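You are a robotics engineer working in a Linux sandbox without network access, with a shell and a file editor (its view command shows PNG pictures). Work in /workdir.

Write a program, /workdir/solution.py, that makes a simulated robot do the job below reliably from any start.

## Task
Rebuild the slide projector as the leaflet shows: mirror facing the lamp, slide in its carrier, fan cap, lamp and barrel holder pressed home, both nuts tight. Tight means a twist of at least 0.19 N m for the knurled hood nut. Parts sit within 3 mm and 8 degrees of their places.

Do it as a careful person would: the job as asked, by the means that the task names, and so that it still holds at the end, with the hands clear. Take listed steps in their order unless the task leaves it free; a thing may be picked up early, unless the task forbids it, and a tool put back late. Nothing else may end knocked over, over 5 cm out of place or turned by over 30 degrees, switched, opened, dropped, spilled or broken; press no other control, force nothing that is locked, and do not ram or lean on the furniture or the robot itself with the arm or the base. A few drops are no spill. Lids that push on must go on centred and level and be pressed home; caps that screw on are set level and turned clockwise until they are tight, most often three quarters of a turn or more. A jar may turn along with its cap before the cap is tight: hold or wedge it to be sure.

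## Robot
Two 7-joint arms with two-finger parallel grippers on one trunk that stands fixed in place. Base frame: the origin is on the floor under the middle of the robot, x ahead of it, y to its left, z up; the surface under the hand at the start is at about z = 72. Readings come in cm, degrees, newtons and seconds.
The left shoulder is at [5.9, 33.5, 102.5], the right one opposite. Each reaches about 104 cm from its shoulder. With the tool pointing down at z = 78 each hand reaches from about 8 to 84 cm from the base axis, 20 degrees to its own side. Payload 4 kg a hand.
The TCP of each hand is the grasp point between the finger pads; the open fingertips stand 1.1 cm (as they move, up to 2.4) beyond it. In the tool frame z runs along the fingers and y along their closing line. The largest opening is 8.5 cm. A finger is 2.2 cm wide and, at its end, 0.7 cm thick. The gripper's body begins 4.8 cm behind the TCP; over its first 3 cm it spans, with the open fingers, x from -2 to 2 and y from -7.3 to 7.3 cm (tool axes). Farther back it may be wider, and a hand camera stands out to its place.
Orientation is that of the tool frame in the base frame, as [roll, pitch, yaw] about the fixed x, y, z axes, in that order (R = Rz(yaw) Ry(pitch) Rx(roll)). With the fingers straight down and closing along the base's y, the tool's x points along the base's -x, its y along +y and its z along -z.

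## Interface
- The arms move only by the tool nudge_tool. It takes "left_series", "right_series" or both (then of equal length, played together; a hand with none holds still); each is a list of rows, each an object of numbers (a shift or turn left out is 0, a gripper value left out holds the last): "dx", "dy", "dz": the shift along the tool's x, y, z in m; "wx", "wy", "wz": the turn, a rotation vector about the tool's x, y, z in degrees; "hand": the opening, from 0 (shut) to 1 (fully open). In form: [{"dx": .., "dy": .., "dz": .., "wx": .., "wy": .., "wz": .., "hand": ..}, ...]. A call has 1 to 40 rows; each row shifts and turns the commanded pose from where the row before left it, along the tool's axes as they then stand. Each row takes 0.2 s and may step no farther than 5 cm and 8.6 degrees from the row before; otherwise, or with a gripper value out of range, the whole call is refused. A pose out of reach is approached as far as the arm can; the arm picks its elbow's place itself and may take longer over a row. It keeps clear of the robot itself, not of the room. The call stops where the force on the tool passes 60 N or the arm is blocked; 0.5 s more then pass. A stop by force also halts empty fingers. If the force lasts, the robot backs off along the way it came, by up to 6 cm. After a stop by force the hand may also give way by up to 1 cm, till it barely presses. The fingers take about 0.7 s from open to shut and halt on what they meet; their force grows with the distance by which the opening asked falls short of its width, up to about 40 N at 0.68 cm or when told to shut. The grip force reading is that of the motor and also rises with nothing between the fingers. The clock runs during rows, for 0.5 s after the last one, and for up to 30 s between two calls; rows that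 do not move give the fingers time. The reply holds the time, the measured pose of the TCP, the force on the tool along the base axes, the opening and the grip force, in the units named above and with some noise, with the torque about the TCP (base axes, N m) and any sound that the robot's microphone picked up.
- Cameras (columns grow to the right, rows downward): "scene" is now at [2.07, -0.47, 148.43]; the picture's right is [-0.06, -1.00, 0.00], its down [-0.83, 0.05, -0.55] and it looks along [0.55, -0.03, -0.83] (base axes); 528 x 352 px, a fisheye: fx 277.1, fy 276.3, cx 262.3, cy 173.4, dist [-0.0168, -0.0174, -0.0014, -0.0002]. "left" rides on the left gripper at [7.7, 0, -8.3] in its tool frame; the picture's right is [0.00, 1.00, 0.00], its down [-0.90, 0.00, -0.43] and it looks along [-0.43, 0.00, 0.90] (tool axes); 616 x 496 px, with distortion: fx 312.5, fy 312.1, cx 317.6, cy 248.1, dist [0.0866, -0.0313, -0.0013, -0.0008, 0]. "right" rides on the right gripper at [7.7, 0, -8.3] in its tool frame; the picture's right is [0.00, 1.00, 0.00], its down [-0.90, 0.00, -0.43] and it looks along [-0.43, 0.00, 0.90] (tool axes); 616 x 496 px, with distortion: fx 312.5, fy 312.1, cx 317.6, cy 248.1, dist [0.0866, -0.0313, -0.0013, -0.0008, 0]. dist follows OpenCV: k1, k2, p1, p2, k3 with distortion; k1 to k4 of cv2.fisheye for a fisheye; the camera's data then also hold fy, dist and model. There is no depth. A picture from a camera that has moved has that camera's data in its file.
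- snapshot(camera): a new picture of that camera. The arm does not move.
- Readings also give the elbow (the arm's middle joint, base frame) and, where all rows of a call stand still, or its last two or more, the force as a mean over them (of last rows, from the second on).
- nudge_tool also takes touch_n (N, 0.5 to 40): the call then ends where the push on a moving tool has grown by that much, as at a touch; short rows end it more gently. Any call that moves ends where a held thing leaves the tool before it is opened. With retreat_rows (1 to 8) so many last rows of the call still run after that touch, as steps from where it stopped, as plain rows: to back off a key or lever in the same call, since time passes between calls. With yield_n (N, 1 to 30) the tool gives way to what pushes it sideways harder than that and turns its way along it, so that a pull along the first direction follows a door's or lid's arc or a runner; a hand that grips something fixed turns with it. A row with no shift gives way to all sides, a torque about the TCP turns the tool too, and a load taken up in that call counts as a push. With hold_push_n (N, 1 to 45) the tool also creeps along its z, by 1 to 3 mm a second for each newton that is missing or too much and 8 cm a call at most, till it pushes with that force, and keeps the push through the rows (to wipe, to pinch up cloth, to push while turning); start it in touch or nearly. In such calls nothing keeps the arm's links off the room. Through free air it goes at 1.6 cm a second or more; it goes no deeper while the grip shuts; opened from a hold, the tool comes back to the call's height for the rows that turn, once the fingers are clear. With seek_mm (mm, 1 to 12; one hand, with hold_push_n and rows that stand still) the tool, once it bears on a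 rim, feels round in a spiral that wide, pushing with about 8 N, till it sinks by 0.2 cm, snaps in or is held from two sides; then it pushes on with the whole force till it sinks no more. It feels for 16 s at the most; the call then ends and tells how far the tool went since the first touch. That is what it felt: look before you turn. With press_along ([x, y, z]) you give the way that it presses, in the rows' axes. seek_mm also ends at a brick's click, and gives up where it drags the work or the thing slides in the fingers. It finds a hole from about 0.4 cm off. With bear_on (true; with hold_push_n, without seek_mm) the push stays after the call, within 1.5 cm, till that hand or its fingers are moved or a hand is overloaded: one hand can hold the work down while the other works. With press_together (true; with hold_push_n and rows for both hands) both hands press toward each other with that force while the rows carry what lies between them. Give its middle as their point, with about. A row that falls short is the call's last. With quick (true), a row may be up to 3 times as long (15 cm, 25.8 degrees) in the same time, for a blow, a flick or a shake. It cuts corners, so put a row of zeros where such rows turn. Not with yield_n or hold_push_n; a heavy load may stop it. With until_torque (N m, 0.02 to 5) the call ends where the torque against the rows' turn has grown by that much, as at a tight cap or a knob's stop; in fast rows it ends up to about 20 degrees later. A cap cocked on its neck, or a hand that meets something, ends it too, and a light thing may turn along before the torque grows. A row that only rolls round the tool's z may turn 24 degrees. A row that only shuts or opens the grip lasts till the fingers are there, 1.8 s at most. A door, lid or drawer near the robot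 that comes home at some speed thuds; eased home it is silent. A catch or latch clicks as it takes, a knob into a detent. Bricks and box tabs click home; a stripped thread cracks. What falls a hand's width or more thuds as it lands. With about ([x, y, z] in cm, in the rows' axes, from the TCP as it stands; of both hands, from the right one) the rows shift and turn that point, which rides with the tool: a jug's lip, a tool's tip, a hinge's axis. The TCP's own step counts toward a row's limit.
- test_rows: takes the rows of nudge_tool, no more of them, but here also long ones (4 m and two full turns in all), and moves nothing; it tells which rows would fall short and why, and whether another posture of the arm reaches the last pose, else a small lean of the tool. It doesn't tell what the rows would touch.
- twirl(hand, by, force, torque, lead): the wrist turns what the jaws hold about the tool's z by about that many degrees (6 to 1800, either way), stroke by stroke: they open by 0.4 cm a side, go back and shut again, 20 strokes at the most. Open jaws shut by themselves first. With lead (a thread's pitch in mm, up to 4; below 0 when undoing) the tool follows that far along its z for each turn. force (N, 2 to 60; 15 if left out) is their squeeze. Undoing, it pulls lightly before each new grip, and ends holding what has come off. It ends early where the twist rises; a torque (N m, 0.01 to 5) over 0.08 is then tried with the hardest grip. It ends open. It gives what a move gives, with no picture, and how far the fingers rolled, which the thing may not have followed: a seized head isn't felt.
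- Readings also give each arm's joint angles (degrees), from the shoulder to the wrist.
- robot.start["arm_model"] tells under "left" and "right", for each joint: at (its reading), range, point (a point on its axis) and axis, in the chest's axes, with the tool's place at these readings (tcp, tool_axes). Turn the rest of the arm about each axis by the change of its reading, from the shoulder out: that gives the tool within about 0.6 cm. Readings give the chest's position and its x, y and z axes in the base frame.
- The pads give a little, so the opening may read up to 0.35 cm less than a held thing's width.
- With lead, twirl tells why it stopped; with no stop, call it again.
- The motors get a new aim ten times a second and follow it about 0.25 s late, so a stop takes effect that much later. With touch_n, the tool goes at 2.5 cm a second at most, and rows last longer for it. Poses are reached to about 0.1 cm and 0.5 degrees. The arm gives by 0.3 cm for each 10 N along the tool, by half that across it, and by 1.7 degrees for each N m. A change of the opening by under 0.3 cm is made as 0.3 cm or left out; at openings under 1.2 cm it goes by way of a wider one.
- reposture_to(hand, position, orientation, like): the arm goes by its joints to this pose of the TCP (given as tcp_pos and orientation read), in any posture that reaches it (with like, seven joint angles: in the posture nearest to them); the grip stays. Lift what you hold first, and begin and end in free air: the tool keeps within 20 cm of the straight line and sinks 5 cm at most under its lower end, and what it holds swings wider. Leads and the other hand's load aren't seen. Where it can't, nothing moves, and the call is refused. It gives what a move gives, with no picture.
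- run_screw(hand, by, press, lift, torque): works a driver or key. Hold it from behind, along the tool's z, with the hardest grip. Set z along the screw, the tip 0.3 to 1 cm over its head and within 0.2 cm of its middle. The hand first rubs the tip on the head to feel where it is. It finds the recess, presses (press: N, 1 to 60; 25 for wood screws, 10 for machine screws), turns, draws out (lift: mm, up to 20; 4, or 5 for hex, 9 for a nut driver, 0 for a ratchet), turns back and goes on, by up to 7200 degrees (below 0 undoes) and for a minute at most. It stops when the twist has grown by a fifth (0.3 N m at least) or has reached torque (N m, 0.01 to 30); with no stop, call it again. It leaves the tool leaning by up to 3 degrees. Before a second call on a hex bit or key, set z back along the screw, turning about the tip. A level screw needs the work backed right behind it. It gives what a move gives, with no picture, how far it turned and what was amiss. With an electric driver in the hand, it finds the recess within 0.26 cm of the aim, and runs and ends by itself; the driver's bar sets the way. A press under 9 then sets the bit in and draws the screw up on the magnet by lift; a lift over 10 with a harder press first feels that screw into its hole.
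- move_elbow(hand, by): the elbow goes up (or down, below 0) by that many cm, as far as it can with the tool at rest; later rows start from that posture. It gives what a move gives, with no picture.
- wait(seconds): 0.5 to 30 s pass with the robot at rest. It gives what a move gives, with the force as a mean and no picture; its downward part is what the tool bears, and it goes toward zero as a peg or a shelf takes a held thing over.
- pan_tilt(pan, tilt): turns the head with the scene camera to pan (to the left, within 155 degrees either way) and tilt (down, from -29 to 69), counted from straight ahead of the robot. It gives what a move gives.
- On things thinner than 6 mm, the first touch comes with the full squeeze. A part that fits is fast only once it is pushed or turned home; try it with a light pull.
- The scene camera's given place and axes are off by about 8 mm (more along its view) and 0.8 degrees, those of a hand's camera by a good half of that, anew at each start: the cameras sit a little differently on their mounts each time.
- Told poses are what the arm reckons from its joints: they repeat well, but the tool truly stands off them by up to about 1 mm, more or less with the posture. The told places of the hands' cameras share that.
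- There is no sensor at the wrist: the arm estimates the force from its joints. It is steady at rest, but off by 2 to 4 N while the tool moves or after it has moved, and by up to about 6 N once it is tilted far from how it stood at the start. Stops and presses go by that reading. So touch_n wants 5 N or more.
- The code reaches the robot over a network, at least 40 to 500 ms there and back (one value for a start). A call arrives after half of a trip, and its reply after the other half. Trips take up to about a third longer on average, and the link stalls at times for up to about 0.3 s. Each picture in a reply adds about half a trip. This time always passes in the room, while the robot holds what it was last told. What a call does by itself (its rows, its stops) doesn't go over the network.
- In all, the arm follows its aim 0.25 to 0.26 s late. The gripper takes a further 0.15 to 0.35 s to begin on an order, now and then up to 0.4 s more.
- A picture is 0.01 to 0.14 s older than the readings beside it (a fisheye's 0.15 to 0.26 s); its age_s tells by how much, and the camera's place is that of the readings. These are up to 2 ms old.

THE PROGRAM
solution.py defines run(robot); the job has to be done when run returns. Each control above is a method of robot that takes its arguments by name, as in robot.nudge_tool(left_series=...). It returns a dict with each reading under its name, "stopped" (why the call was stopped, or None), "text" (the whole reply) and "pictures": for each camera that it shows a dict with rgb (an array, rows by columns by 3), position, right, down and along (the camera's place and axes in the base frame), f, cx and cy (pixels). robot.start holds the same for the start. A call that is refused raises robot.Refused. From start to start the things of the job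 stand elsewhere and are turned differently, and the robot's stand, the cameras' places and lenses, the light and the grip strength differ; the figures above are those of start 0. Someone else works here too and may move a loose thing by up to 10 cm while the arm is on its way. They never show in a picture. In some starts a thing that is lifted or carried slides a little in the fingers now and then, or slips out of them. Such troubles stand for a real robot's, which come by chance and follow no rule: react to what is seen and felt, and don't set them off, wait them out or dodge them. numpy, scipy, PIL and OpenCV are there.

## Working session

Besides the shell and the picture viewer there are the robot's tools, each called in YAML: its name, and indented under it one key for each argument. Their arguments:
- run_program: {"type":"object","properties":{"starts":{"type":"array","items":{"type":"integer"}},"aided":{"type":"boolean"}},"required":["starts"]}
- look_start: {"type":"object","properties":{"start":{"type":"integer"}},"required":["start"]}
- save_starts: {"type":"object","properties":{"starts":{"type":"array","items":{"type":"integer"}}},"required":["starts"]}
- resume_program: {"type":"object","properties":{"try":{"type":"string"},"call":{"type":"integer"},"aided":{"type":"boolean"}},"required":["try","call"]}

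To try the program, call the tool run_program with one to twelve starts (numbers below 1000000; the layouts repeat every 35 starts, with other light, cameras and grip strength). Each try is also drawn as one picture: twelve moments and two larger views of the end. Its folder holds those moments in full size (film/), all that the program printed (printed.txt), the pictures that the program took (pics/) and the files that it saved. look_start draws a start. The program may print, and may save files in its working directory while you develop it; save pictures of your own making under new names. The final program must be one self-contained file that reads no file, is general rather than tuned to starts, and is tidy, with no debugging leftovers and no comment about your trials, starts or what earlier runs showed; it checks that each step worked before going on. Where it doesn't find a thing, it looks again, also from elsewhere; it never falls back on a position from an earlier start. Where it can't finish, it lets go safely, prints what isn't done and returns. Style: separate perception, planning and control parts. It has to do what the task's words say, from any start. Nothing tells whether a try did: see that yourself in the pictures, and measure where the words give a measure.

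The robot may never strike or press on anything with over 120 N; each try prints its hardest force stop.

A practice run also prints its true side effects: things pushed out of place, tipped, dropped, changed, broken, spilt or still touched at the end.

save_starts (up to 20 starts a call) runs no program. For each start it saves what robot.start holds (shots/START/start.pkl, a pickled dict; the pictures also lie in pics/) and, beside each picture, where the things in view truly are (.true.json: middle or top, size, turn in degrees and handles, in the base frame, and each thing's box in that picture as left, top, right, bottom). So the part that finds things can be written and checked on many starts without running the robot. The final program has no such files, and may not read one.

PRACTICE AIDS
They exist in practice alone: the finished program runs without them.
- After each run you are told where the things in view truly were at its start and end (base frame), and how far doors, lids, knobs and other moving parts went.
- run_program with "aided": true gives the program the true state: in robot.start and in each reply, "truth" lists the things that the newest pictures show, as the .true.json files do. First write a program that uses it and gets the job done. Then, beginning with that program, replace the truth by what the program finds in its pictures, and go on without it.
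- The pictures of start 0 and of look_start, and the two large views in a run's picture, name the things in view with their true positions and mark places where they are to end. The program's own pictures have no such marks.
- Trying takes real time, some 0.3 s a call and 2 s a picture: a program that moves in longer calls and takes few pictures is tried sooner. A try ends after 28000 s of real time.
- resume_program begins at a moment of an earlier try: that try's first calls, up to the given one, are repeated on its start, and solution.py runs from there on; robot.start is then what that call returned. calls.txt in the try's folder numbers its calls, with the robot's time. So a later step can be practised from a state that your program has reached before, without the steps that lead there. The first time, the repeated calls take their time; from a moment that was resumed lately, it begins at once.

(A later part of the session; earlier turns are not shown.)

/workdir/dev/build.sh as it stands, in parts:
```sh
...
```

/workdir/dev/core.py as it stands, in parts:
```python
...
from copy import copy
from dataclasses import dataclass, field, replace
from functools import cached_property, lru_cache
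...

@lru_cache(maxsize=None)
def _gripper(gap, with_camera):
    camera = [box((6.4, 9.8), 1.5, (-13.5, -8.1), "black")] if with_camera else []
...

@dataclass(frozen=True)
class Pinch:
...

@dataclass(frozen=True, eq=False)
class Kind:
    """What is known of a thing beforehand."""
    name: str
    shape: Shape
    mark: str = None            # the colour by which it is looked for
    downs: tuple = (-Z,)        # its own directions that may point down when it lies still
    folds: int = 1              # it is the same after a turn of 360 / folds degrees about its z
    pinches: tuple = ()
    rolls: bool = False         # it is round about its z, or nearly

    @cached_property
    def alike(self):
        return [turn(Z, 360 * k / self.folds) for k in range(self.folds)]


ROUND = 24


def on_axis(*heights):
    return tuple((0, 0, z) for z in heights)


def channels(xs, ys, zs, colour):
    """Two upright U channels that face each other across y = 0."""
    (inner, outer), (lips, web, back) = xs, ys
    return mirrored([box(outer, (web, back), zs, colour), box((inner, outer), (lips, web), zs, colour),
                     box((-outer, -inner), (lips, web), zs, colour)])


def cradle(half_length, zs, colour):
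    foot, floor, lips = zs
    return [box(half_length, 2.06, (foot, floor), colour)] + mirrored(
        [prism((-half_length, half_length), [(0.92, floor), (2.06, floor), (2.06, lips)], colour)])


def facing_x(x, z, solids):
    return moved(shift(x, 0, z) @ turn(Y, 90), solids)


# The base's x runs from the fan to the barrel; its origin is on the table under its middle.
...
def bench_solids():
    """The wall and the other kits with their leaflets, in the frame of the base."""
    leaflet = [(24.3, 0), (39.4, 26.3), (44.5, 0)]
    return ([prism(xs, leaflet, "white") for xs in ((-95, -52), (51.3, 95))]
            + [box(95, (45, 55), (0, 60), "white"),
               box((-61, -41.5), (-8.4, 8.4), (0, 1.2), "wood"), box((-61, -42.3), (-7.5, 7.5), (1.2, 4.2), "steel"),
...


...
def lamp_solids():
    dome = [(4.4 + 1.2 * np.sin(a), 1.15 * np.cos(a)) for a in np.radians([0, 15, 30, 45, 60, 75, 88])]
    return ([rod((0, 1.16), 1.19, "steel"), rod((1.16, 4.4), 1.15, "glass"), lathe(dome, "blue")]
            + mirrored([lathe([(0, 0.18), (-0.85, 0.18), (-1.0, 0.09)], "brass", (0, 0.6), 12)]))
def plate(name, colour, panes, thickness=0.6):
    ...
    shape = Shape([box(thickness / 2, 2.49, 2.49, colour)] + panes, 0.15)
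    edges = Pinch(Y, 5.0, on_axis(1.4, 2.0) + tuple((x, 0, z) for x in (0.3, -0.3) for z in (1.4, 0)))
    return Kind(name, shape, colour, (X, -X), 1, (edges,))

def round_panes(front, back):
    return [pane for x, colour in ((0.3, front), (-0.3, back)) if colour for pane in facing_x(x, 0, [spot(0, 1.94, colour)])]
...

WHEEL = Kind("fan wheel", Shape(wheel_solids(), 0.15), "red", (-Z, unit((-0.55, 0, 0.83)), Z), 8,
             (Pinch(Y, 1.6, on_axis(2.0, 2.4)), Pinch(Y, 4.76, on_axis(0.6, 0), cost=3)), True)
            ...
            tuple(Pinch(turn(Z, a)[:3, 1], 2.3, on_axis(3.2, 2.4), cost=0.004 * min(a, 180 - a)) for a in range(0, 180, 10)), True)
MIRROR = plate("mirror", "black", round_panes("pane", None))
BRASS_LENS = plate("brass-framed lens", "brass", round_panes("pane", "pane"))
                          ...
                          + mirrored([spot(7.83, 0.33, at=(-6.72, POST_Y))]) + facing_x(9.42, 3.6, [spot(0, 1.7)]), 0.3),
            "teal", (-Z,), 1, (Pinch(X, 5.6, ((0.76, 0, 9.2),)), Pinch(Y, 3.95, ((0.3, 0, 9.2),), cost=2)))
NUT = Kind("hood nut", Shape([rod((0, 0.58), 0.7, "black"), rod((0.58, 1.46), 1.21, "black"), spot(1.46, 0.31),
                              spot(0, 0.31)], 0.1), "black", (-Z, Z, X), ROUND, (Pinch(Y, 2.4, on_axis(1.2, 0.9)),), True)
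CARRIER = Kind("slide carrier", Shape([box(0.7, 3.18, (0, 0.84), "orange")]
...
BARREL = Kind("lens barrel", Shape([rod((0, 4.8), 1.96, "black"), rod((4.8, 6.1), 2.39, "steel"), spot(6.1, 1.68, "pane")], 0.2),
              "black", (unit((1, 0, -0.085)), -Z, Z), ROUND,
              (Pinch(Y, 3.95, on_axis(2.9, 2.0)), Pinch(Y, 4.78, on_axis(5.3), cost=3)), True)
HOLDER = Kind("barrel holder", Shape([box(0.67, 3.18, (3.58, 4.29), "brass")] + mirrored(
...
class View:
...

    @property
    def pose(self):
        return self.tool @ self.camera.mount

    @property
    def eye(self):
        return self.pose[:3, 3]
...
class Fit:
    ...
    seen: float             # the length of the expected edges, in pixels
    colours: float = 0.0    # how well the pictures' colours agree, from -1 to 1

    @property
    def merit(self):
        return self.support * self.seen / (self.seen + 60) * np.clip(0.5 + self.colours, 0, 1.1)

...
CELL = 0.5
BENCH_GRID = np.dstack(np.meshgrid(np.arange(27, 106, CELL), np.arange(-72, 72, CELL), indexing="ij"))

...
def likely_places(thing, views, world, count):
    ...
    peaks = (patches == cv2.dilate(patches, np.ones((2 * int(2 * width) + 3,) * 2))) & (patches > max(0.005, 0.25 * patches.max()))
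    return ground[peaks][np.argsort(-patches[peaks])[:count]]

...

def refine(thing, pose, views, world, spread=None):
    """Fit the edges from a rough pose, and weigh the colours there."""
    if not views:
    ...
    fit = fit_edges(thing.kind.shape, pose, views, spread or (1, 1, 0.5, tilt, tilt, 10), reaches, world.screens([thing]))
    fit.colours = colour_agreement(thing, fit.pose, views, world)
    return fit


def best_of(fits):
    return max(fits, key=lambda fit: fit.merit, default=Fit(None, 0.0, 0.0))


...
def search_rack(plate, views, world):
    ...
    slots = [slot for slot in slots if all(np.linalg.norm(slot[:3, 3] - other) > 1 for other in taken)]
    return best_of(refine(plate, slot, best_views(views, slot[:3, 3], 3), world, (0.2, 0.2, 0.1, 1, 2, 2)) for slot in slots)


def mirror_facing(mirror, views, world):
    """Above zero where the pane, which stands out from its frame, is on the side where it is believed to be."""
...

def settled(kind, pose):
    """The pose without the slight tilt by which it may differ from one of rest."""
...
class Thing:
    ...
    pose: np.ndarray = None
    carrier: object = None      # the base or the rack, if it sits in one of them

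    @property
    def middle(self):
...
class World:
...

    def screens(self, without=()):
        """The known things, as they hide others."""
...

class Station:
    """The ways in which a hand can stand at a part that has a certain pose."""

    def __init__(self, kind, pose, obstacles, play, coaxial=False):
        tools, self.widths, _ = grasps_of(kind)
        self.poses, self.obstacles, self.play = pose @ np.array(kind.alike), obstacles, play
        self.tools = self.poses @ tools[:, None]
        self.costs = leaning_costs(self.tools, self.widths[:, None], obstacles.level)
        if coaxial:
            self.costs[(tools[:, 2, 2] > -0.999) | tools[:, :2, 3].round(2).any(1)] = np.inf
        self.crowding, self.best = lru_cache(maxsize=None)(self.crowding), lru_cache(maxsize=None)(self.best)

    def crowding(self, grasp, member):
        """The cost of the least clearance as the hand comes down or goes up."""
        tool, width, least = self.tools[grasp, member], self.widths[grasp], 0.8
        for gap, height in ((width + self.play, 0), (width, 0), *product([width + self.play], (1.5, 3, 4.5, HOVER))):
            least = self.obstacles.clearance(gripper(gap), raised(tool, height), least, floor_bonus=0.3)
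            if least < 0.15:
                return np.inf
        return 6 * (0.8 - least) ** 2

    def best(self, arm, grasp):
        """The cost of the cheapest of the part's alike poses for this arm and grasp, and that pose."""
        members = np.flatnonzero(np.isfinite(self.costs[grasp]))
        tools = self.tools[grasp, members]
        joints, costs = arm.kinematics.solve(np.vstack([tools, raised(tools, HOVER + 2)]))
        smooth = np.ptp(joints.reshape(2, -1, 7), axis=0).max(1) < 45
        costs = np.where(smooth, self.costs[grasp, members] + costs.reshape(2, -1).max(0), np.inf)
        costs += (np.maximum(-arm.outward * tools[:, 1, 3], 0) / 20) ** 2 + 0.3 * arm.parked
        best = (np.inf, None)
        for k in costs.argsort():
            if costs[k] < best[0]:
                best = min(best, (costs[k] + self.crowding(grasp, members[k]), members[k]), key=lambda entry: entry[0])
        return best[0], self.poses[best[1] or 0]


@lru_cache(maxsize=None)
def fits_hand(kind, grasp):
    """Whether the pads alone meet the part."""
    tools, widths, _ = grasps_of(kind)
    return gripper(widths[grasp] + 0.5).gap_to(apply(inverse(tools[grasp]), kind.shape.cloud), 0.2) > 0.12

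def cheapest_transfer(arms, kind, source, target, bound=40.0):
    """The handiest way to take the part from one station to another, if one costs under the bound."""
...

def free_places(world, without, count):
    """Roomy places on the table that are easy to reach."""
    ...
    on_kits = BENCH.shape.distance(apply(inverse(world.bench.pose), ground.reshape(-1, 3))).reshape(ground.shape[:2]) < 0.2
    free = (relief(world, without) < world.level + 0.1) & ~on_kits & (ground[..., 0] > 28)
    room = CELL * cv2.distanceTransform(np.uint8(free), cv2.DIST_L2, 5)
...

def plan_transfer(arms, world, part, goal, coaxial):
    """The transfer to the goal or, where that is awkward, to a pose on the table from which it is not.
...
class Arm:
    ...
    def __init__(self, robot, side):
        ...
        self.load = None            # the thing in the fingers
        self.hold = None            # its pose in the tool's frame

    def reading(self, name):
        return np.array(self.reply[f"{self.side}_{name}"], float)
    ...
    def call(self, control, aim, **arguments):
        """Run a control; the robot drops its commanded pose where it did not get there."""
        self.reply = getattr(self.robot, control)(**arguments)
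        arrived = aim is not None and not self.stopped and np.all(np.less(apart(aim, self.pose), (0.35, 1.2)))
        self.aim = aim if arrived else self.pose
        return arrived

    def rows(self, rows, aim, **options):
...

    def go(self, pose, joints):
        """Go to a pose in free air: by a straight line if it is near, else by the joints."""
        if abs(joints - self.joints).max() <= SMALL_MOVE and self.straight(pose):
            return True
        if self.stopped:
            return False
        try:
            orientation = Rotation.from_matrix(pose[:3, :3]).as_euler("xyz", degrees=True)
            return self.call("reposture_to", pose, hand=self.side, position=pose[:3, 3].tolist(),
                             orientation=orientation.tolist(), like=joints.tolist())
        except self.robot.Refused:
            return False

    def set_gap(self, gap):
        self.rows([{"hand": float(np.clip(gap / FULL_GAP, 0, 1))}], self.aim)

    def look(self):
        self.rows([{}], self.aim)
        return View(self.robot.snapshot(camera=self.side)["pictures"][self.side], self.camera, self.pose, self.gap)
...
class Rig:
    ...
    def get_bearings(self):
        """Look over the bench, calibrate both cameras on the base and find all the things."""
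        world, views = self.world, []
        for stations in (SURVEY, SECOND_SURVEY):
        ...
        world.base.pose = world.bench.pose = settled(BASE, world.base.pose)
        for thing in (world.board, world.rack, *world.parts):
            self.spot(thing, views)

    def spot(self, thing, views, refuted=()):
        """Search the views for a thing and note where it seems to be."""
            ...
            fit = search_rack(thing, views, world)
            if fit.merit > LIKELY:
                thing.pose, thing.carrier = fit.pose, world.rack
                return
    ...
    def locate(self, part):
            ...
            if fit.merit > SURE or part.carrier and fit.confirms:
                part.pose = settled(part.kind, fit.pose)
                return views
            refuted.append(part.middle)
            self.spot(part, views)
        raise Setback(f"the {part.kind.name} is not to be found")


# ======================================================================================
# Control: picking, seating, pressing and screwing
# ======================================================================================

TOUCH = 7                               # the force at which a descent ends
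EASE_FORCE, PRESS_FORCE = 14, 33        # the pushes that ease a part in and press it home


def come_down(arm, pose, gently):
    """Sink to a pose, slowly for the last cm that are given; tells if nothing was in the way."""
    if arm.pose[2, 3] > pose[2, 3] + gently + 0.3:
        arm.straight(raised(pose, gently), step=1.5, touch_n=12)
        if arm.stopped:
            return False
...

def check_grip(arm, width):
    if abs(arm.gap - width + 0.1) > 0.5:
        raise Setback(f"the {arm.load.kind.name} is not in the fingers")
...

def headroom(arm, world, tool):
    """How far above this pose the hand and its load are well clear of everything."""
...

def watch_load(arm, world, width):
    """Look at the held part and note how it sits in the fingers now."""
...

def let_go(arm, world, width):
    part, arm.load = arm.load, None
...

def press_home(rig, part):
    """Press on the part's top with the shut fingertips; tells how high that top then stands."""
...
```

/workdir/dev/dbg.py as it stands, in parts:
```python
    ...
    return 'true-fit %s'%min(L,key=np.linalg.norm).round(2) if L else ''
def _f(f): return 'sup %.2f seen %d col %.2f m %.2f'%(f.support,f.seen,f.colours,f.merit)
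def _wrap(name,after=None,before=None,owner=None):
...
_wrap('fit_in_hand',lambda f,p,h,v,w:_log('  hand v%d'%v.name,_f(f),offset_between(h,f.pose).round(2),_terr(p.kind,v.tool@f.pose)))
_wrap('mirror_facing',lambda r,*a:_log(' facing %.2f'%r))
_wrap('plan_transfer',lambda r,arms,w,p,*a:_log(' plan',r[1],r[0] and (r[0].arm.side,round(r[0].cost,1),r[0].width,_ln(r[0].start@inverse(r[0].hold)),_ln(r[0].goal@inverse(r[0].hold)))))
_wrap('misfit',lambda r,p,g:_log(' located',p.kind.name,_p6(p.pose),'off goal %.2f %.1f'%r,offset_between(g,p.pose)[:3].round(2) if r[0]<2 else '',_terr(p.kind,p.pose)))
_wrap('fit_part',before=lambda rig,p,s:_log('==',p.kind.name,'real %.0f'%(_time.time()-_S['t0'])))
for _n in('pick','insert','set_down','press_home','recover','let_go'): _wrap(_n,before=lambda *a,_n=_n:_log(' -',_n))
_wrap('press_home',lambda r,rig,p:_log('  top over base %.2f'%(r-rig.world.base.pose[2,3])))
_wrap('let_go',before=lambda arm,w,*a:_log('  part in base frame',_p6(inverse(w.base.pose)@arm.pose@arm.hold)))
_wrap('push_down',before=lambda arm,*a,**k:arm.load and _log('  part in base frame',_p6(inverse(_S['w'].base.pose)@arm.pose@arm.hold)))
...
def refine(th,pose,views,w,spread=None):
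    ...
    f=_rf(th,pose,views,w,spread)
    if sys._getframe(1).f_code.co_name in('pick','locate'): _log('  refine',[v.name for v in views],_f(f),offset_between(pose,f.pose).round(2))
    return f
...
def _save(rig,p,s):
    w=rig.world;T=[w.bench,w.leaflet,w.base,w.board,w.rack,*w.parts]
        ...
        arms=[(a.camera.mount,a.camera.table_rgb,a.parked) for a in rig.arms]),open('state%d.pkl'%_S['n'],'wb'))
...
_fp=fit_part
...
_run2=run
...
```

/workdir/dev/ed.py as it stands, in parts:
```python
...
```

View /workdir/dev/m.png

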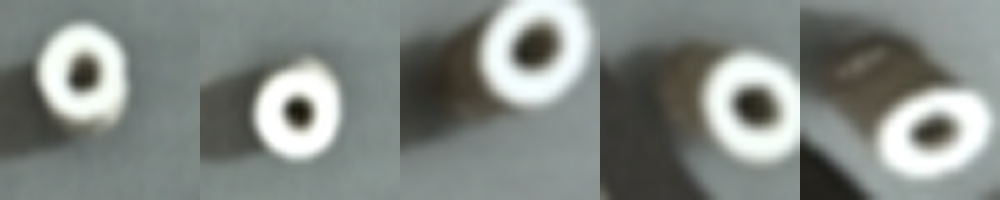

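```bash
cd /workdir && cp -r src dev/src_021 && PYTHONPATH=dev python3 - <<'E'
from ed import *
sub('00','from dataclasses import dataclass, field, replace','from dataclasses import dataclass')
# ---- shapes
sub('20','''    rolls: bool = False         # it is round about its z, or nearly
''','''    rolls: bool = False         # it is round about its z, or nearly
    tips: tuple = ()            # more directions that may point down when it is let go: it then tips upright
''')
sub('20','''def channels(''','''def tilted(degrees):
    """The direction that points down when an upright thing leans by so much."""
    return turn(Y, -degrees)[:3, :3] @ -Z


def channels(''')
sub('20','"""The wall and the other kits with their leaflets, in the frame of the base."""','"""The wall, the other kits with their leaflets and the floor before the table, in the frame of the base."""')
sub('20','''[box(95, (45, 55), (0, 60), "white"),''','''[box(95, (45, 55), (0, 60), "white"), box(95, (-90, -34), (0, 0.4), "black"),''')
sub('20','1.15 * np.cos(a)) for a in np.radians([0, 15','1.21 * np.cos(a)) for a in np.radians([0, 15')
sub('20','rod((0, 1.16), 1.19, "steel")','rod((0, 1.16), 1.2, "steel")')
between('20','    edges = Pinch(Y, 5.0','def round_panes','''    beside = 0.58 - thickness / 2
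    edges = Pinch(Y, 5.0, on_axis(1.4, 2.0) + tuple((x, 0, z) for x in (beside, -beside) for z in (1.4, 0)))
    return Kind(name, shape, colour, (X, -X, -Z), 1, (edges,))


''')
between('20','WHEEL = Kind(','MIRROR = plate','''WHEEL = Kind("fan wheel", Shape(wheel_solids(), 0.15), "red", (-Z, tilted(146), Z), 8,
             (Pinch(Y, 1.6, on_axis(2.0, 2.4)), Pinch(Y, 4.76, on_axis(0.6, 0, 0.2), cost=3)), True, (tilted(30), tilted(58)))
CAP = Kind("fan cap", Shape([lathe([(0, 0.8), (1.1, 0.8), (1.18, 0.7)], "white"), spot(0, 0.3)], 0.1), "white", (-Z, Z, X), ROUND,
           (Pinch(Y, 1.6, on_axis(0.85, 0.6, 0.3, 0, 1.15)), Pinch(Z, 1.18, on_axis(0.59), cost=4)), True)
LAMP = Kind("lamp", Shape(lamp_solids(), 0.15), "blue", tuple(turn(Z, a)[:3, 0] for a in (0, 45, 90, 135)), 2,
            (*[Pinch(turn(Z, a)[:3, 1], 2.3, on_axis(3.2, 2.4), cost=0.004 * min(a, 180 - a)) for a in range(0, 180, 10)],
             Pinch(Z, 6.6, on_axis(2.3), cost=6)), True)
''')
sub('20','''"teal", (-Z,), 1, (Pinch(X''','''"teal", (-Z, Y, -Y), 1, (Pinch(X''')
sub('20','''"black", (-Z, Z, X), ROUND, (Pinch(Y, 2.4, on_axis(1.2, 0.9)),), True)''','''"black", (-Z, Z, X, tilted(48.7)), ROUND,
           (Pinch(Y, 2.4, on_axis(1.2, 0.9, 0.6)), Pinch(Z, 1.46, on_axis(0.73), cost=4)), True)''')
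sub('20','''"black", (unit((1, 0, -0.085)), -Z, Z), ROUND,''','''"black", (tilted(85), -Z, Z), ROUND,''')
sub('20','''Pinch(Y, 4.78, on_axis(5.3), cost=3)), True)''','''Pinch(Y, 4.78, on_axis(5.3), cost=3), Pinch(Z, 6.1, on_axis(3.05), cost=8)), True)''')
# ---- fit
sub('30','''    colours: float = 0.0    # how well the pictures' colours agree, from -1 to 1
''','''    colours: float = 0.0    # how well the pictures' colours agree, from -1 to 1
    footing: float = 1.0    # how well a thing can rest in that pose, from 0 to 1
''')
sub('30','np.clip(0.5 + self.colours, 0, 1.1)','np.clip(0.5 + self.colours, 0, 1.1) * self.footing')
sub('40','np.arange(27, 106, CELL)','np.arange(20, 106, CELL)')
sub('40','''    return ground[peaks][np.argsort(-patches[peaks])[:count]]''','''    peaks &= ground[..., 2] < relief(world, [thing, *world.loose()]) + 0.3
    return ground[peaks][np.argsort(-patches[peaks])[:count]]''')
sub('40','''def refine(thing, pose, views, world, spread=None):
    """Fit the edges from a rough pose, and weigh the colours there."""''','''def footing(thing, pose, world):
    """Near 1 where the thing stands on the table or a fixture and reaches into nothing, else less."""
    points = apply(pose, thing.kind.shape.cloud)
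    gaps = {other: other.kind.shape.gap_to(apply(inverse(other.pose), points), 3) for other in world.known([thing])}
    afloat = min([points[:, 2].min() - world.level] + [gaps[other] for other in world.known([thing, *world.loose()])])
    return 1 / (1 + (max(abs(afloat), -min(gaps.values(), default=0)) / 0.9) ** 4)


def refine(thing, pose, views, world, spread=None):
    """Fit the edges from a rough pose, and weigh the colours and the footing there."""''')
sub('40','''    fit.colours = colour_agreement(thing, fit.pose, views, world)
    return fit


def best_of''','''    fit.colours = colour_agreement(thing, fit.pose, views, world)
    if thing in world.loose():
        fit.footing = footing(thing, fit.pose, world)
    return fit


def best_of''')
between('40','def mirror_facing','def settled','''def disc_contrast(thing, face, radii, view, world):
    """How much a disc on a face, whose z is its normal, stands out from its rim; None if that is hidden."""
    circle = rotations(Z, np.arange(0, 360, 10)) @ X
    rings = apply(face, np.multiply.outer(radii, circle))
    seen = np.all([view.in_sight(ring, [view.fingers, *world.screens([thing])]) for ring in rings], 0)
    if seen.sum() < 6 or unit(view.eye - face[:3, 3]) @ face[:3, 2] < 0.25:
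        return None
    disc, rim = np.log(sample(view.soft, view.project(rings[:, seen])) + 8)
    return np.median(abs(disc - rim).max(-1))


def is_reversed(part, views, world):
    """Whether the mirror's pane or the cap's hole is on the other side than its pose says."""
    if part.kind is MIRROR:
        faces, radii, usual = [turn(Y, 90 * side) @ shift(z=0.32) for side in (1, -1)], (1.6, 2.2), 0.2
    elif part.kind is CAP:
        faces, radii, usual = [turn(X, 180), shift(z=1.18)], (0.1, 0.55), 0.4
    else:
        return False
    votes = 0.0
    for (face, side), view in product(zip(faces, (1, -1)), views):
        contrast = disc_contrast(part, part.pose @ face, radii, view, world)
        votes += 0 if contrast is None else side * (contrast - usual)
    return votes < 0


def reverse(part, world):
    """Note that the part is the other way round; the plates in the rack all face the same way."""
    middle = shift(*part.kind.shape.middle)
    flip = middle @ turn(X, 180) @ inverse(middle) if part.kind is CAP else turn(Z, 180)
    for thing in world.known():
        if thing is part or thing.carrier is part.carrier is world.rack:
            thing.pose = thing.pose @ flip


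''')
sub('45','''    carrier: object = None      # the base or the rack, if it sits in one of them
''','''    carrier: object = None      # the base or the rack, if it sits in one of them
    fast: bool = False          # it has been pressed home or screwed tight
''')
sub('45','''    def screens(''','''    def loose(self):
        return [part for part in self.parts if part.carrier is None]

    def screens(''')
sub('40','''    return best_of(refine(plate, slot, best_views(views, slot[:3, 3], 3), world, (0.2, 0.2, 0.1, 1, 2, 2)) for slot in slots)''',
'''    return best_of(refine(plate, slot, best_views(views, slot[:3, 3], 3), world, (0.2, 0.2, 0.1, 1, 2, 2)) for slot in slots)''')
# ---- planner
between('60','def plan_transfer',None,'''def resting_poses(part, world):
    """The poses in which the part can be left on a free piece of the table."""
    kind = part.kind
    return [lying_at(kind, turn(Z, yaw) @ upright(down), place)
            for place, down in product(free_places(world, [part], 2), kind.downs + kind.tips)
            for yaw in ((0,) if kind.folds > 2 and abs(down[2]) > 0.999 else (0, 180, 90, 270, 45, 135, 225, 315))]


def plan_transfer(arms, world, part, goal, coaxial):
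    """The transfer to the goal or, where that is awkward, to a pose on the table that is better to start from.

    Returns the transfer, or None, and whether it ends at the goal.
    """
    kind, obstacles = part.kind, Obstacles(world, [part])
    source, target = Station(kind, part.pose, obstacles, PICK_PLAY), Station(kind, goal, obstacles, RELEASE_PLAY, coaxial)
    direct = best = cheapest_transfer(arms, kind, source, target)
    if direct and direct.cost <= HANDY:
        return direct, True
    bound = (direct.cost if direct else 40) - 3
    stopovers = [Station(kind, rest, obstacles, PICK_PLAY) for rest in resting_poses(part, world)]
    for stopover in stopovers:
        second = cheapest_transfer(arms, kind, stopover, target, min(bound, HANDY))
        first = second and cheapest_transfer(arms, kind, source, stopover, (bound - second.cost) / 0.5)
        if first:
            best, bound = first, second.cost + 0.5 * first.cost - 0.5
            if max(first.cost, second.cost) < HANDY:
                break
    if best is None:
        nearer = [stopover for stopover in stopovers if stopover.tilt_from(target) < source.tilt_from(target) + 10]
        nearer.sort(key=lambda stopover: round(stopover.tilt_from(target)))
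        best = next(filter(None, (cheapest_transfer(arms, kind, source, stopover) for stopover in nearer)), None)
    return best, best is direct


def plan_rest(arm, world):
    """A pose in which the part, as it is held, can be left on the table; failing that, one just over it."""
    kind, obstacles = arm.load.kind, Obstacles(world)
    rests = np.array([rest @ alike for rest in resting_poses(arm.load, world) for alike in kind.alike])
    tools, hand = rests @ inverse(arm.hold), gripper(arm.width + RELEASE_PLAY)
    tool = handiest(arm, tools, leaning_costs(tools, arm.width, world.level),
                    lambda pose: obstacles.clearance(hand, pose, 0.2, floor_bonus=0.3) >= 0.2)
    if tool is None:
        tool = pose_of(free_places(world, [], 1)[0], arm.pose[:3, :3])
        tool = raised(tool, world.level - apply(tool, arm.body.corners)[:, 2].min())
    return tool @ arm.hold
''')
sub('60','''    def crowding(self, grasp, member):''','''    def tilt_from(self, other):
        """By how much the part has to be tilted to stand as at the other station."""
        return angle_between(self.poses[:, 2, :3], other.poses[0, 2, :3]).min()

    def crowding(self, grasp, member):''')
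sub('60',' & ~on_kits & (ground[..., 0] > 28)',' & ~on_kits & (ground[..., 0] > 28)')
# ---- arm
sub('70','''        self.hold = None            # its pose in the tool's frame
''','''        self.hold = None            # its pose in the tool's frame
        self.width = None           # its width between the pads
''')
sub('70','''    @property
    def body(self):''','''    @property
    def holding(self):
        return self.load is not None and abs(self.gap - self.width + 0.1) < 0.5

    @property
    def body(self):''')
sub('70','''        self.reply = getattr(self.robot, control)(**arguments)
''','''        try:
            self.reply = getattr(self.robot, control)(**arguments)
        except self.robot.Refused as refusal:
            raise Setback(f"the robot refused a move ({refusal})") from refusal
''')
between('70','    def go(self','    def set_gap','''    def go(self, pose, joints):
        """Go to a pose in free air: by a straight line if it is near, else by the joints, at need in two halves."""
        near = abs(joints - self.joints).max() <= SMALL_MOVE
        if near and self.straight(pose):
            return True
        if near and self.stopped:
            return False
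        orientation = Rotation.from_matrix(pose[:3, :3]).as_euler("xyz", degrees=True)
        try:
            return self.call("reposture_to", pose, hand=self.side, position=pose[:3, 3].tolist(),
                             orientation=orientation.tolist(), like=joints.tolist())
        except Setback:
            if near:
                return False
        halfway = (self.joints + joints) / 2
        return self.go(self.kinematics.forward(halfway)[0], halfway) and self.go(pose, joints)

''')
# ---- rig
sub('75','''            if fit.merit > LIKELY:
                thing.pose, thing.carrier''','''            if fit.merit > LIKELY or fit.confirms:
                thing.pose, thing.carrier''')
sub('75','''                part.pose = settled(part.kind, fit.pose)
                return views
            refuted.append(part.middle)
            self.spot(part, views)
        raise Setback(f"the {part.kind.name} is not to be found")
''','''                part.pose = settled(part.kind, fit.pose)
                if part.carrier is not world.base and is_reversed(part, views, world):
                    reverse(part, world)
                return views
            refuted.append(part.middle)
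            if part.carrier is world.rack and not refine(world.rack, world.rack.pose, views, world).confirms:
                self.locate_rack()
            else:
                self.spot(part, views)
        raise Setback(f"the {part.kind.name} is not to be found")

    def locate_rack(self):
        """Find the rack after it was moved, and the plates that stood in it."""
        plates = [part for part in self.world.parts if part.carrier is self.world.rack]
        for plate in plates:
            plate.pose = None
        views = self.locate(self.world.rack)
        for plate in plates:
            self.spot(plate, views)
''')
# ---- hands
between('80','TOUCH = 7','def come_down','''TOUCH = 7                   # the force at which a descent ends
PRESS_FORCE = 33            # the push that takes a part home
TIGHT, SAFE = 0.28, 0.45    # the twists (N m) to which a nut is run down and then made sure of


''')
between('80','def check_grip','def headroom','''def check_grip(arm):
    if not arm.holding:
        raise Setback(f"the {arm.load.kind.name} is not in the fingers")


def grasp(rig, part, transfer):
    """Come down over the part, after a last look, and shut the fingers on it."""
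    arm, world, tool_in_part = rig.use(transfer.arm), rig.world, inverse(transfer.hold)
    rig.travel(arm, raised(transfer.start @ tool_in_part, HOVER))
    fit = refine(part, transfer.start, [arm.look()], world, (0.3, 0.3, 0.08, 1, 1, 3))
    if fit.support < 0.4 or apart(fit.pose, transfer.start)[0] > 0.6:
        raise Setback(f"the {part.kind.name} is no longer where it was")
    tool = settled(part.kind, fit.pose) @ tool_in_part
    arm.set_gap(transfer.width + PICK_PLAY)
    if not come_down(arm, tool, 1.2) and arm.pose[2, 3] > tool[2, 3] + 0.25:
        raise Setback(f"the fingers met something above the {part.kind.name}")
    arm.set_gap(0)
    arm.load, arm.hold, arm.width = part, transfer.hold, transfer.width
    part.pose = part.carrier = None
    check_grip(arm)


def lift(arm, world):
    rise(arm, headroom(arm, world, arm.aim))
    watch_load(arm, world)


''')
sub('80','def watch_load(arm, world, width):','def watch_load(arm, world):')
sub('80','    check_grip(arm, width)\n','    check_grip(arm)\n')
between('80','def let_go','def press_home','''def let_go(arm):
    part, arm.load = arm.load, None
    part.pose = arm.pose @ arm.hold
    arm.set_gap(max(arm.width + RELEASE_PLAY, arm.gap))
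    rise(arm, HOVER)


def set_down(rig, arm, goal):
    """Put the held part on the table."""
    rig.travel(arm, raised(goal @ inverse(arm.hold), 4))
    watch_load(arm, rig.world)
    come_down(arm, raised(goal @ inverse(arm.hold), -0.3), 1.1)
    let_go(arm)


def insert(rig, arm, goal, step):
    """Lower the held part into its seat; where it catches on a rim, feel for the way in and aim anew."""
    world, part = rig.world, arm.load
    seat = inverse(world.base.pose) @ goal

    def seated_tool():
        return world.base.pose @ seat @ inverse(arm.hold)

    def is_in():
        return arm.pose[2, 3] - seated_tool()[2, 3] < step.slack

    rig.travel(arm, raised(seated_tool(), max(headroom(arm, world, seated_tool()), step.depth + 4)))
    views = [watch_load(arm, world)]
    sight_base(arm, world, views)
    for _ in range(3):
        if not arm.straight(raised(seated_tool(), step.depth + 1.2), step=1.5, touch_n=12) and arm.stopped:
            raise Setback(f"the {part.kind.name} met something above its seat")
        views.append(watch_load(arm, world))
        sight_base(arm, world, views[-2:])
        arm.straight(raised(seated_tool(), step.depth + 0.6))
        come_down(arm, raised(seated_tool(), -0.3), step.depth + 1)
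        if not is_in() or step.finish == "press":
            push_down(arm, step.force)
        if not is_in():
            push_down(arm, step.force, seek_mm=3)
            watch_load(arm, world)
        if is_in():
            return
        rise(arm, seated_tool()[2, 3] + step.depth + 1.2 - arm.aim[2, 3])
    raise Setback(f"the {part.kind.name} does not go in")


def tighten(arm):
    """Run the held nut down and then turn it a little farther; tells whether it came tight."""
    for _ in range(4):
        arm.call("twirl", None, hand=arm.side, by=1080, force=15, torque=TIGHT, lead=1.0)
        if arm.stopped:
            arm.call("twirl", None, hand=arm.side, by=60, force=15, torque=SAFE, lead=1.0)
            return True
    return False


def clear_hand(rig, arm):
    """After a setback, put a held part aside, or note where a lost one may lie, and lift the hand."""
    world, part = rig.world, arm.load
    if part is not None and not arm.holding:
        pose = arm.pose @ arm.hold
        part.pose, arm.load = lying_at(part.kind, pose, np.r_[apply(pose, part.kind.shape.middle)[:2], world.level]), None
        arm.set_gap(arm.width + RELEASE_PLAY)
    rise(arm, headroom(arm, world, arm.aim))
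    if arm.load is not None:
        try:
            set_down(rig, arm, plan_rest(arm, world))
        except Setback:
            if arm.holding:
                come_down(arm, raised(arm.aim, world.level - apply(arm.aim, arm.body.corners)[:, 2].min()), 3)
            let_go(arm)


''')
between('80','def press_home',None,'''def press_home(rig, part, goal):
    """Press on the part's top with the shut fingertips; tells whether that top then is where it belongs."""
    arm, world = rig.arm_for(part.middle), rig.world
    top = apply(goal, (0, 0, part.kind.shape.corners[:, 2].max()))
    obstacles = Obstacles(world, [part])
    poses = np.array([shift(*top) @ turn(Z, yaw) @ turn(X, 180) @ shift(z=-fingertip(0)) for yaw in range(0, 360, 15)])
    tool = handiest(arm, poses, 0, lambda pose: obstacles.clearance(gripper(0), pose, 0.2) >= 0.2)
    if tool is None:
        raise Setback(f"there is no room to press on the {part.kind.name}")
    arm.set_gap(0)
    rig.travel(arm, raised(tool, 4))
    come_down(arm, raised(tool, -0.3), 1.5)
    push_down(arm, PRESS_FORCE)
    proud = arm.pose[2, 3] - tool[2, 3]
    rise(arm, HOVER + 2)
    return abs(proud) < 0.22
''')
between('90','@dataclass',None,'''@dataclass(frozen=True, eq=False)
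class Step:
    kind: Kind
    seat: np.ndarray        # the part's pose in the frame of the base
    depth: float            # how far above its seat it meets its guides
    slack: float = 0.25     # how far above its seat it may stop before it is let go
    finish: str = None      # "press" or "screw"
    force: float = 14       # the push that eases it in


STEPS = (Step(WHEEL, shift(FAN_X, 0, 4.2), 3.3),
         Step(CAP, shift(FAN_X, 0, 6.7), 0.8, 0.45, "press"),
         Step(LAMP, shift(LAMP_X, 0, 4.31), 1.0, 0.55, "press", 25),
         Step(MIRROR, shift(MIRROR_X, 0, OPTICAL_AXIS), 2.0, 0.35),
         Step(BRASS_LENS, shift(BRASS_X, 0, OPTICAL_AXIS), 2.0, 0.35),
         Step(GREEN_FILTER, shift(GREEN_X, 0, OPTICAL_AXIS), 2.0, 0.35),
         Step(STEEL_LENS, shift(STEEL_X, 0, OPTICAL_AXIS), 2.0, 0.35),
         Step(HOOD, shift(-4.28, 0, DECK), 7.6, 0.35),
         Step(NUT, shift(POST_X, POST_Y, 10.85), 1.0, 0.95, "screw"),
         Step(NUT, shift(POST_X, -POST_Y, 10.85), 1.0, 0.95, "screw"),
         Step(CARRIER, shift(CARRIER_X, 0, DECK), 2.2, 0.35),
         Step(SLIDE, shift(CARRIER_X, 0, 6.4), 3.8, 0.35),
         Step(BARREL, shift(8.62, 0, OPTICAL_AXIS) @ turn(Y, 90), 1.3),
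         Step(HOLDER, shift(CRADLE_X, 0, 4.99), 1.2, 0.7, "press", 25))
MOST_MOVES, MOST_SETBACKS = 14, 6       # for one step


def misfit(part, goal):
    """The shift and the angle by which a part is off its goal."""
    if part.kind.folds > 2:
        angle = angle_between(part.pose[:3, 2], goal[:3, 2])
    else:
        angle = min(apart(part.pose @ alike, goal)[1] for alike in part.kind.alike)
    return part.middle - apply(goal, part.kind.shape.middle), angle


def make_fast(rig, arm, part, goal, step):
    """Let go of a part that is in its seat, having screwed it tight first or pressing it home afterwards."""
    part.carrier = rig.world.base
    if step.finish == "screw":
        part.fast = tighten(arm)
    if arm is not None:
        arm.straight(arm.pose)
        let_go(arm)
    if step.finish is not None:
        part.pose = goal
    if step.finish == "press":
        part.fast = press_home(rig, part, goal)


def advance(rig, part, step):
    """Look at the part and do the next thing it needs; tells whether it needs nothing more."""
    world = rig.world
    rig.locate(part)
    goal = world.base.pose @ step.seat
    offset, angle = misfit(part, goal)
    if np.linalg.norm(offset) < 0.3 and angle < 7 and (part.fast or step.finish is None):
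        part.pose, part.carrier = goal, world.base
        return True
    begun = step.finish is not None and np.linalg.norm(offset[:2]) < 0.3 and offset[2] < step.slack + 0.1 and angle < 12
    if begun and step.finish == "press":
        make_fast(rig, None, part, goal, step)
        return False
    if begun:
        part.pose = raised(goal, offset[2])
    transfer, final = plan_transfer(rig.arms, world, part, goal, step.finish == "screw")
    if transfer is None:
        raise Setback(f"there is no way to take hold of the {part.kind.name}")
    grasp(rig, part, transfer)
    if not begun:
        lift(transfer.arm, world)
        if not final:
            set_down(rig, transfer.arm, transfer.goal)
            return False
        insert(rig, transfer.arm, transfer.goal, step)
    make_fast(rig, transfer.arm, part, transfer.goal, step)
    return False


def persist(rig, attempt):
    """Repeat the attempt, clearing the hands after each setback, till it tells that it is done."""
    setbacks = 0
    for _ in range(MOST_MOVES):
        try:
            if attempt():
                return True
        except Setback as setback:
            print(f"Setback: {setback}.")
            for arm in rig.arms:
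                if not arm.parked:
                    clear_hand(rig, arm)
            setbacks += 1
            if setbacks == MOST_SETBACKS:
                break
    return False


def run(robot):
    rig, steps = Rig(robot), list(STEPS)
    parts = list(rig.world.parts)
    try:
        going = persist(rig, rig.get_bearings)
        while going and steps:
            part = next(part for part in parts if part.kind is steps[0].kind)
            going = persist(rig, lambda: advance(rig, part, steps[0]))
            if going:
                parts.remove(part)
                steps.pop(0)
        for arm in rig.arms:
            rig.park(arm)
    except Setback as setback:
        print(f"Stopped: {setback}.")
    print("Not done: " + ", ".join(step.kind.name for step in steps) + "." if steps else "The projector is rebuilt.")
''')
sub('75','''        for thing in (world.board, world.rack, *world.parts):
            self.spot(thing, views)
''','''        for thing in (world.board, world.rack, *world.parts):
            self.spot(thing, views)
        return True
''')
sub('75','''"""Look over the bench, calibrate both cameras on the base and find all the things."""
        world, views = self.world, []''','''"""Look over the bench, calibrate both cameras on the base and find all the things; tells that it is done."""
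        world, views = self.world, []''')
# ---- dbg
D='/workdir/dev/dbg.py'
sub(D,"_wrap('mirror_facing',lambda r,*a:_log(' facing %.2f'%r))","_wrap('disc_contrast',lambda r,th,f,*a:r is not None and _log(' contrast %.2f'%r,(inverse(th.pose)@f)[:3,2].round()))\n_wrap('reverse',lambda *a:_log(' REVERSED'))")
sub(D,"'off goal %.2f %.1f'%r,offset_between(g,p.pose)[:3].round(2) if r[0]<2 else ''","'off goal',r[0].round(2),'%.1f'%r[1]")
s=open(D).read().replace("'fit_part'","'advance'").replace('_fp=fit_part','_fp=advance').replace('def fit_part(','def advance(').replace("('pick','insert','set_down','press_home','recover','let_go')","('grasp','insert','set_down','press_home','clear_hand','let_go')").replace("in('pick','locate')","in('grasp','locate')")
s=s.replace("_wrap('press_home',lambda r,rig,p:_log('  top over base %.2f'%(r-rig.world.base.pose[2,3])))","_wrap('press_home',lambda r,*a:_log('  pressed',r))").replace("before=lambda arm,w,*a:_log('  part in base frame',_p6(inverse(w.base.pose)","before=lambda arm,*a:_log('  part in base frame',_p6(inverse(_S['w'].base.pose)")
s=s.replace("'sup %.2f seen %d col %.2f m %.2f'%(f.support,f.seen,f.colours,f.merit)","'sup %.2f seen %d col %.2f ft %.1f m %.2f'%(f.support,f.seen,f.colours,f.footing,f.merit)")
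s=s.replace("things=[(t.pose,T.index(t.carrier) if t.carrier else None) for t in T]","things=[(t.pose,T.index(t.carrier) if t.carrier else None) for t in T],fast=[t.fast for t in T]").replace("a.parked=x\n","a.parked=x\n            for t,f in zip(T,st.get('fast',[])): t.fast=f\n            return True\n")
open(D,'w').write(s)
E
dev/build.sh dev/dbg.py; cd dev; cat > t1.py <<'E'
from ls import *
for run,n in (('021_start4',91),('021_start1',141),('021_start9',53),('021_start2',189)):
    w,arms,step=ls(run,n);part=thing(w,step.kind.name);t0=time.time()
    if 'start9' in run: part.pose=lying_at(WHEEL,turn(Z,30)@upright(tilted(146)),np.array([60,-30,w.level]))
    if 'start2' in run: part.pose=lv(run,195)[1].parts[9].pose
    for hop in range(4):
        t,final=plan_transfer(arms,w,part,w.base.pose@step.seat,False);print(run,final,show(t),'%.0fs'%(time.time()-t0))
        if final or t is None: break
        part.pose=t.goal if part.kind is not WHEEL or t.goal[2,2]<0.3 else lying_at(WHEEL,np.eye(4),np.r_[t.goal[:2,3],w.level])
E
python3 t1.py
```

```text
021_start4 False ('right', 3.2, 1.6, 'lean 15 cam +0.3 hd 45', 'lean 15 cam +0.3 hd 120', array([41. ,  0.5, 73.1]), array([-0., -0., -1.])) 9s
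021_start4 False ('left', 10.3, 1.6, 'lean 30 cam -0.5 hd -15', 'lean 60 cam +0.9 hd -90', array([41. ,  1.1, 72.8]), array([1., 0., 0.])) 13s
021_start4 True ('left', 10.0, 1.6, 'lean 45 cam +0.7 hd 90', 'lean 45 cam -0.7 hd 90', array([59.5, 16.8, 78.7]), array([-0.,  0.,  1.])) 17s
021_start1 False ('right', 11.2, 6.6, 'lean 16 cam -0.3 hd -175', 'lean 15 cam -0.3 hd 45', array([39.4,  6.1, 73.1]), array([1., 0., 0.])) 53s
021_start1 True ('right', 6.0, 2.3, 'lean 45 cam +0.7 hd 135', 'lean 45 cam -0.7 hd -90', array([59.5, 10.2, 76.3]), array([-0.,  0.,  1.])) 53s
021_start9 False ('right', 9.9, 4.76, 'lean 26 cam -0.4 hd 30', 'lean 62 cam +0.9 hd 135', array([41.7,  4.8, 74. ]), array([0.8, 0. , 0.5])) 11s
021_start9 True ('right', 1.5, 1.6, 'lean 0 cam +0.0 hd 90', 'lean 0 cam -0.0 hd 0', array([59.5, 11.8, 76.2]), array([ 0., -0.,  1.])) 11s
021_start2 True None 181s
```

```bash
cd /workdir && PYTHONPATH=dev python3 - <<'E'
from ed import *
between('60','class Station:','@lru_cache(maxsize=None)\ndef fits_hand','''class Station:
    """The ways in which a hand can stand at a part that has a certain pose."""

    def __init__(self, arms, kind, pose, obstacles, play, coaxial=False):
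        tools, self.widths, _ = grasps_of(kind)
        self.arms, self.poses, self.obstacles, self.play = arms, pose @ np.array(kind.alike), obstacles, play
        self.tools = self.poses @ tools[:, None]
        self.costs = leaning_costs(self.tools, self.widths[:, None], obstacles.level)
        if coaxial:
            self.costs[(tools[:, 2, 2] > -0.999) | tools[:, :2, 3].round(2).any(1)] = np.inf
        self.at_least = self.costs.min(1)       # for each grasp; it grows as more is worked out
        self.crowding, self.offers = lru_cache(maxsize=None)(self.crowding), lru_cache(maxsize=None)(self.offers)

    def tilt_from(self, other):
        """By how much the part has to be tilted to stand as at the other station."""
        return angle_between(self.poses[:, 2, :3], other.poses[0, 2, :3]).min()

    def crowding(self, grasp, member):
        """The cost of the least clearance as the hand comes down or goes up."""
        tool, width, least = self.tools[grasp, member], self.widths[grasp], 0.8
        for gap, height in ((width + self.play, 0), (width, 0), *product([width + self.play], (1.5, 3, 4.5, HOVER))):
            least = self.obstacles.clearance(gripper(gap), raised(tool, height), least, floor_bonus=0.3)
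            if least < 0.15:
                return np.inf
        return 6 * (0.8 - least) ** 2

    def offer(self, arm, grasp):
        """The cost of the cheapest of the part's alike poses for this arm and grasp, and that pose."""
        members = np.flatnonzero(np.isfinite(self.costs[grasp]))
        tools = self.tools[grasp, members]
        joints, costs = arm.kinematics.solve(np.vstack([tools, raised(tools, HOVER + 2)]))
        smooth = np.ptp(joints.reshape(2, -1, 7), axis=0).max(1) < 45
        costs = np.where(smooth, self.costs[grasp, members] + costs.reshape(2, -1).max(0), np.inf)
        costs += (np.maximum(-arm.outward * tools[:, 1, 3], 0) / 20) ** 2 + 0.3 * arm.parked
        best = (np.inf, 0)
        for k in costs.argsort():
            if costs[k] < best[0]:
                best = min(best, (costs[k] + self.crowding(grasp, members[k]), members[k]))
        return best[0], self.poses[best[1]]

    def offers(self, grasp):
        offers = [self.offer(arm, grasp) for arm in self.arms]
        self.at_least[grasp] = min(cost for cost, _ in offers)
        return offers


''')
between('60','def cheapest_transfer','def free_places','''def cheapest_transfer(kind, source, target, bound=40.0):
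    """The handiest way to take the part from one station to another, if one costs under the bound."""
    tools, widths, costs = grasps_of(kind)
    at_least = costs + source.at_least + target.at_least
    best = None
    for grasp in at_least.argsort():
        if at_least[grasp] + 0.3 > bound:
            break
        if not fits_hand(kind, grasp) or min(cost for cost, _ in source.offers(grasp)) == np.inf:
            continue
        for arm, (picking, start), (placing, goal) in zip(source.arms, source.offers(grasp), target.offers(grasp)):
            if costs[grasp] + picking + placing < bound:
                bound = costs[grasp] + picking + placing
                best = Transfer(arm, inverse(tools[grasp]), widths[grasp], start, goal, bound)
    return best


''')
s=open('src/60_grasps.py').read()
s=s.replace('cheapest_transfer(arms, kind,','cheapest_transfer(kind,').replace('Station(kind,','Station(arms, kind,')
s=s.replace('source, target = Station(arms, kind, part.pose, obstacles, PICK_PLAY), Station(arms, kind, goal, obstacles, RELEASE_PLAY, coaxial)','source = Station(arms, kind, part.pose, obstacles, PICK_PLAY)\n    target = Station(arms, kind, goal, obstacles, RELEASE_PLAY, coaxial)')
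open('src/60_grasps.py','w').write(s)
E
dev/build.sh dev/dbg.py; cd dev; python3 t1.py | cut -c1-150; cat > t3.py <<'E'
from ls import *
import core,sys
N={'lamp':'projector lamp','mirror':'lamp mirror','slide':'colour slide','hood':'lamp hood','hood nut':'knurled hood nut','parts board':'projector parts board'}
for run in sys.argv[1:]:
    ns=sorted(int(f.split('/v')[-1][:-4]) for f in glob.glob(f'/workdir/runs/{run}/v*.pkl'))
    L=[lv(run,n) for n in ns[:15]];w=L[14][1];mounts={x[2]['side']:x[2] for x in L[8:]};st=pickle.load(open(sorted(glob.glob(f'/workdir/runs/{run}/state*.pkl'),key=lambda f:int(f.split('state')[-1][:-4]))[0],'rb'))
    V=[x[0] for x in L[:8]];truth=[t for x in L[:8] for t in x[2]['truth']]
    for x in L[:8]: x[0].camera.mount,x[0].camera.table_rgb=st['arms'][x[2]['side']=='right'][:2]
    rig=Rig.__new__(Rig);rig.world=w
    for t in (w.board,w.rack,*w.parts[1:]): t.pose=None
    out=[];t0=time.time()
    for t in (w.board,w.rack,*w.parts):
        rig.spot(t,V)
        e=None if t.pose is None else min([np.linalg.norm((t.middle-u['centre'])) for u in truth if u['name']==N.get(t.kind.name,t.kind.name)]+[99])
        out.append(t.kind.name[-5:]+(' None' if e is None else ' %.1f/%.0f'%(e,angle_between(t.pose[:3,2],Z))))
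    print(run,'%.0fs'%(time.time()-t0),'; '.join(out))
E
python3 t3.py 021_start5 021_start6 021_start9
```

```text
021_start4 False ('right', 3.2, 1.6, 'lean 15 cam +0.3 hd 45', 'lean 15 cam +0.3 hd 120', array([41. ,  0.5, 73.1]), array([-0., -0., -1.])) 10s
021_start4 False ('left', 10.3, 1.6, 'lean 30 cam -0.5 hd -15', 'lean 60 cam +0.9 hd -90', array([41. ,  1.1, 72.8]), array([1., 0., 0.])) 16s
021_start4 True ('left', 10.0, 1.6, 'lean 45 cam +0.7 hd 90', 'lean 45 cam -0.7 hd 90', array([59.5, 16.8, 78.7]), array([-0.,  0.,  1.])) 19s
021_start1 False ('right', 11.2, 6.6, 'lean 16 cam -0.3 hd -175', 'lean 15 cam -0.3 hd 45', array([39.4,  6.1, 73.1]), array([1., 0., 0.])) 19s
021_start1 True ('right', 6.0, 2.3, 'lean 45 cam +0.7 hd 135', 'lean 45 cam -0.7 hd -90', array([59.5, 10.2, 76.3]), array([-0.,  0.,  1.])) 19s
021_start9 False ('right', 9.9, 4.76, 'lean 26 cam -0.4 hd 30', 'lean 62 cam +0.9 hd 135', array([41.7,  4.8, 74. ]), array([0.8, 0. , 0.5])) 2s
021_start9 True ('right', 1.5, 1.6, 'lean 0 cam +0.0 hd 90', 'lean 0 cam -0.0 hd 0', array([59.5, 11.8, 76.2]), array([ 0., -0.,  1.])) 3s
021_start2 True None 27s
021_start5 14s board 0.1/0;  rack 99.0/0; hood 0.1/0; ilter 0.1/1;  lens 0.0/0; irror 0.1/1; slide 0.1/0;  lens 0.0/0; wheel 0.0/0; rrier 0.1/1; older 0.0/90; lamp 0.1/91; arrel 0.1/84; n cap 0.1/0; d nut 0.0/3; d nut 0.1/5
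021_start6 10s board 0.1/0;  rack 0.1/0; hood 0.1/0; ilter 0.0/0;  lens 0.0/0; irror 0.2/2; slide 0.1/0;  lens 0.1/0; wheel 0.1/0; rrier 0.1/1; older 0.2/96; lamp 0.1/92; arrel 0.1/85; n cap 0.1/3; d nut 0.3/1; d nut 0.1/3
021_start9 14s board 0.1/0;  rack 0.1/1; hood 0.2/1; ilter 0.1/0;  lens 0.1/0; irror 0.0/0; slide 0.1/0;  lens 0.0/0; wheel 0.1/1; rrier 0.1/1; older 0.1/91; lamp 0.1/91; arrel None; n cap 0.2/179; d nut 0.1/4; d nut 0.1/4
```

```bash
cd /workdir/dev && grep "search lens barrel" ../runs/021_start9/log.txt; grep -A40 "== lens barrel" tab.txt | grep "^  9 "; cat > t1.py <<'E'
from ls import *
run='021_start9'
ns=sorted(int(f.split('/v')[-1][:-4]) for f in glob.glob(f'/workdir/runs/{run}/v*.pkl'))
L=[lv(run,n) for n in ns[:15]];w=L[14][1];st=pickle.load(open(f'/workdir/runs/{run}/state45.pkl','rb'));V=[x[0] for x in L[:8]]
for x in L[:8]: x[0].camera.mount,x[0].camera.table_rgb=st['arms'][x[2]['side']=='right'][:2]
b=thing(w,'lens barrel');print(b.pose)
for t in w.parts[-3:]: t.pose=None
for pl in likely_places(b,V,w,4):
    f=fit_near(b,pl,V,w);print(pl,f.support,f.colours,f.footing,None if f.pose is None else f.pose[:3,3].round(1))
c=[t for x in L for t in x[2]['truth'] if t['name']=='lens barrel'][0]['centre']
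sheet([overlay(v,[(BOARD.shape,w.board.pose)],scale=.8) for v in best_views(V,np.array(c),2)],2)
E
python3 t1.py
```

```text
[45 89]  search lens barrel sup 0.35 seen 928 col 0.52 m 0.33 [ 51.89 -21.24  75.18  84.03  47.74 -95.99]
  9 [50.5, -23.1, 74.2] [6.2, 4.7, 4.7] -120.0 4 [71.6, 76.8] 
[[ -0.06658702   0.85993053  -0.50604907  51.89132951]
 [ -0.11529965  -0.51040858  -0.85216728 -21.24066415]
 [ -0.99109644   0.001604     0.13313628  75.18273974]
 [  0.           0.           0.           1.        ]]
[ 51.         -22.5         72.00424957] 0.35183986844863085 0.523318 0.6663962891539713 [ 51.9 -21.2  75.2]
[ 97.         -24.          72.00424957] 0.0957514741248809 0.5548951 0.8953692520976758 [ 99.1 -23.9  72. ]
[48.5        -7.5        72.00424957] 0.0 0.0 1.0 None
[72.         -2.5        72.00424957] 0.0 0.0 1.0 None
```

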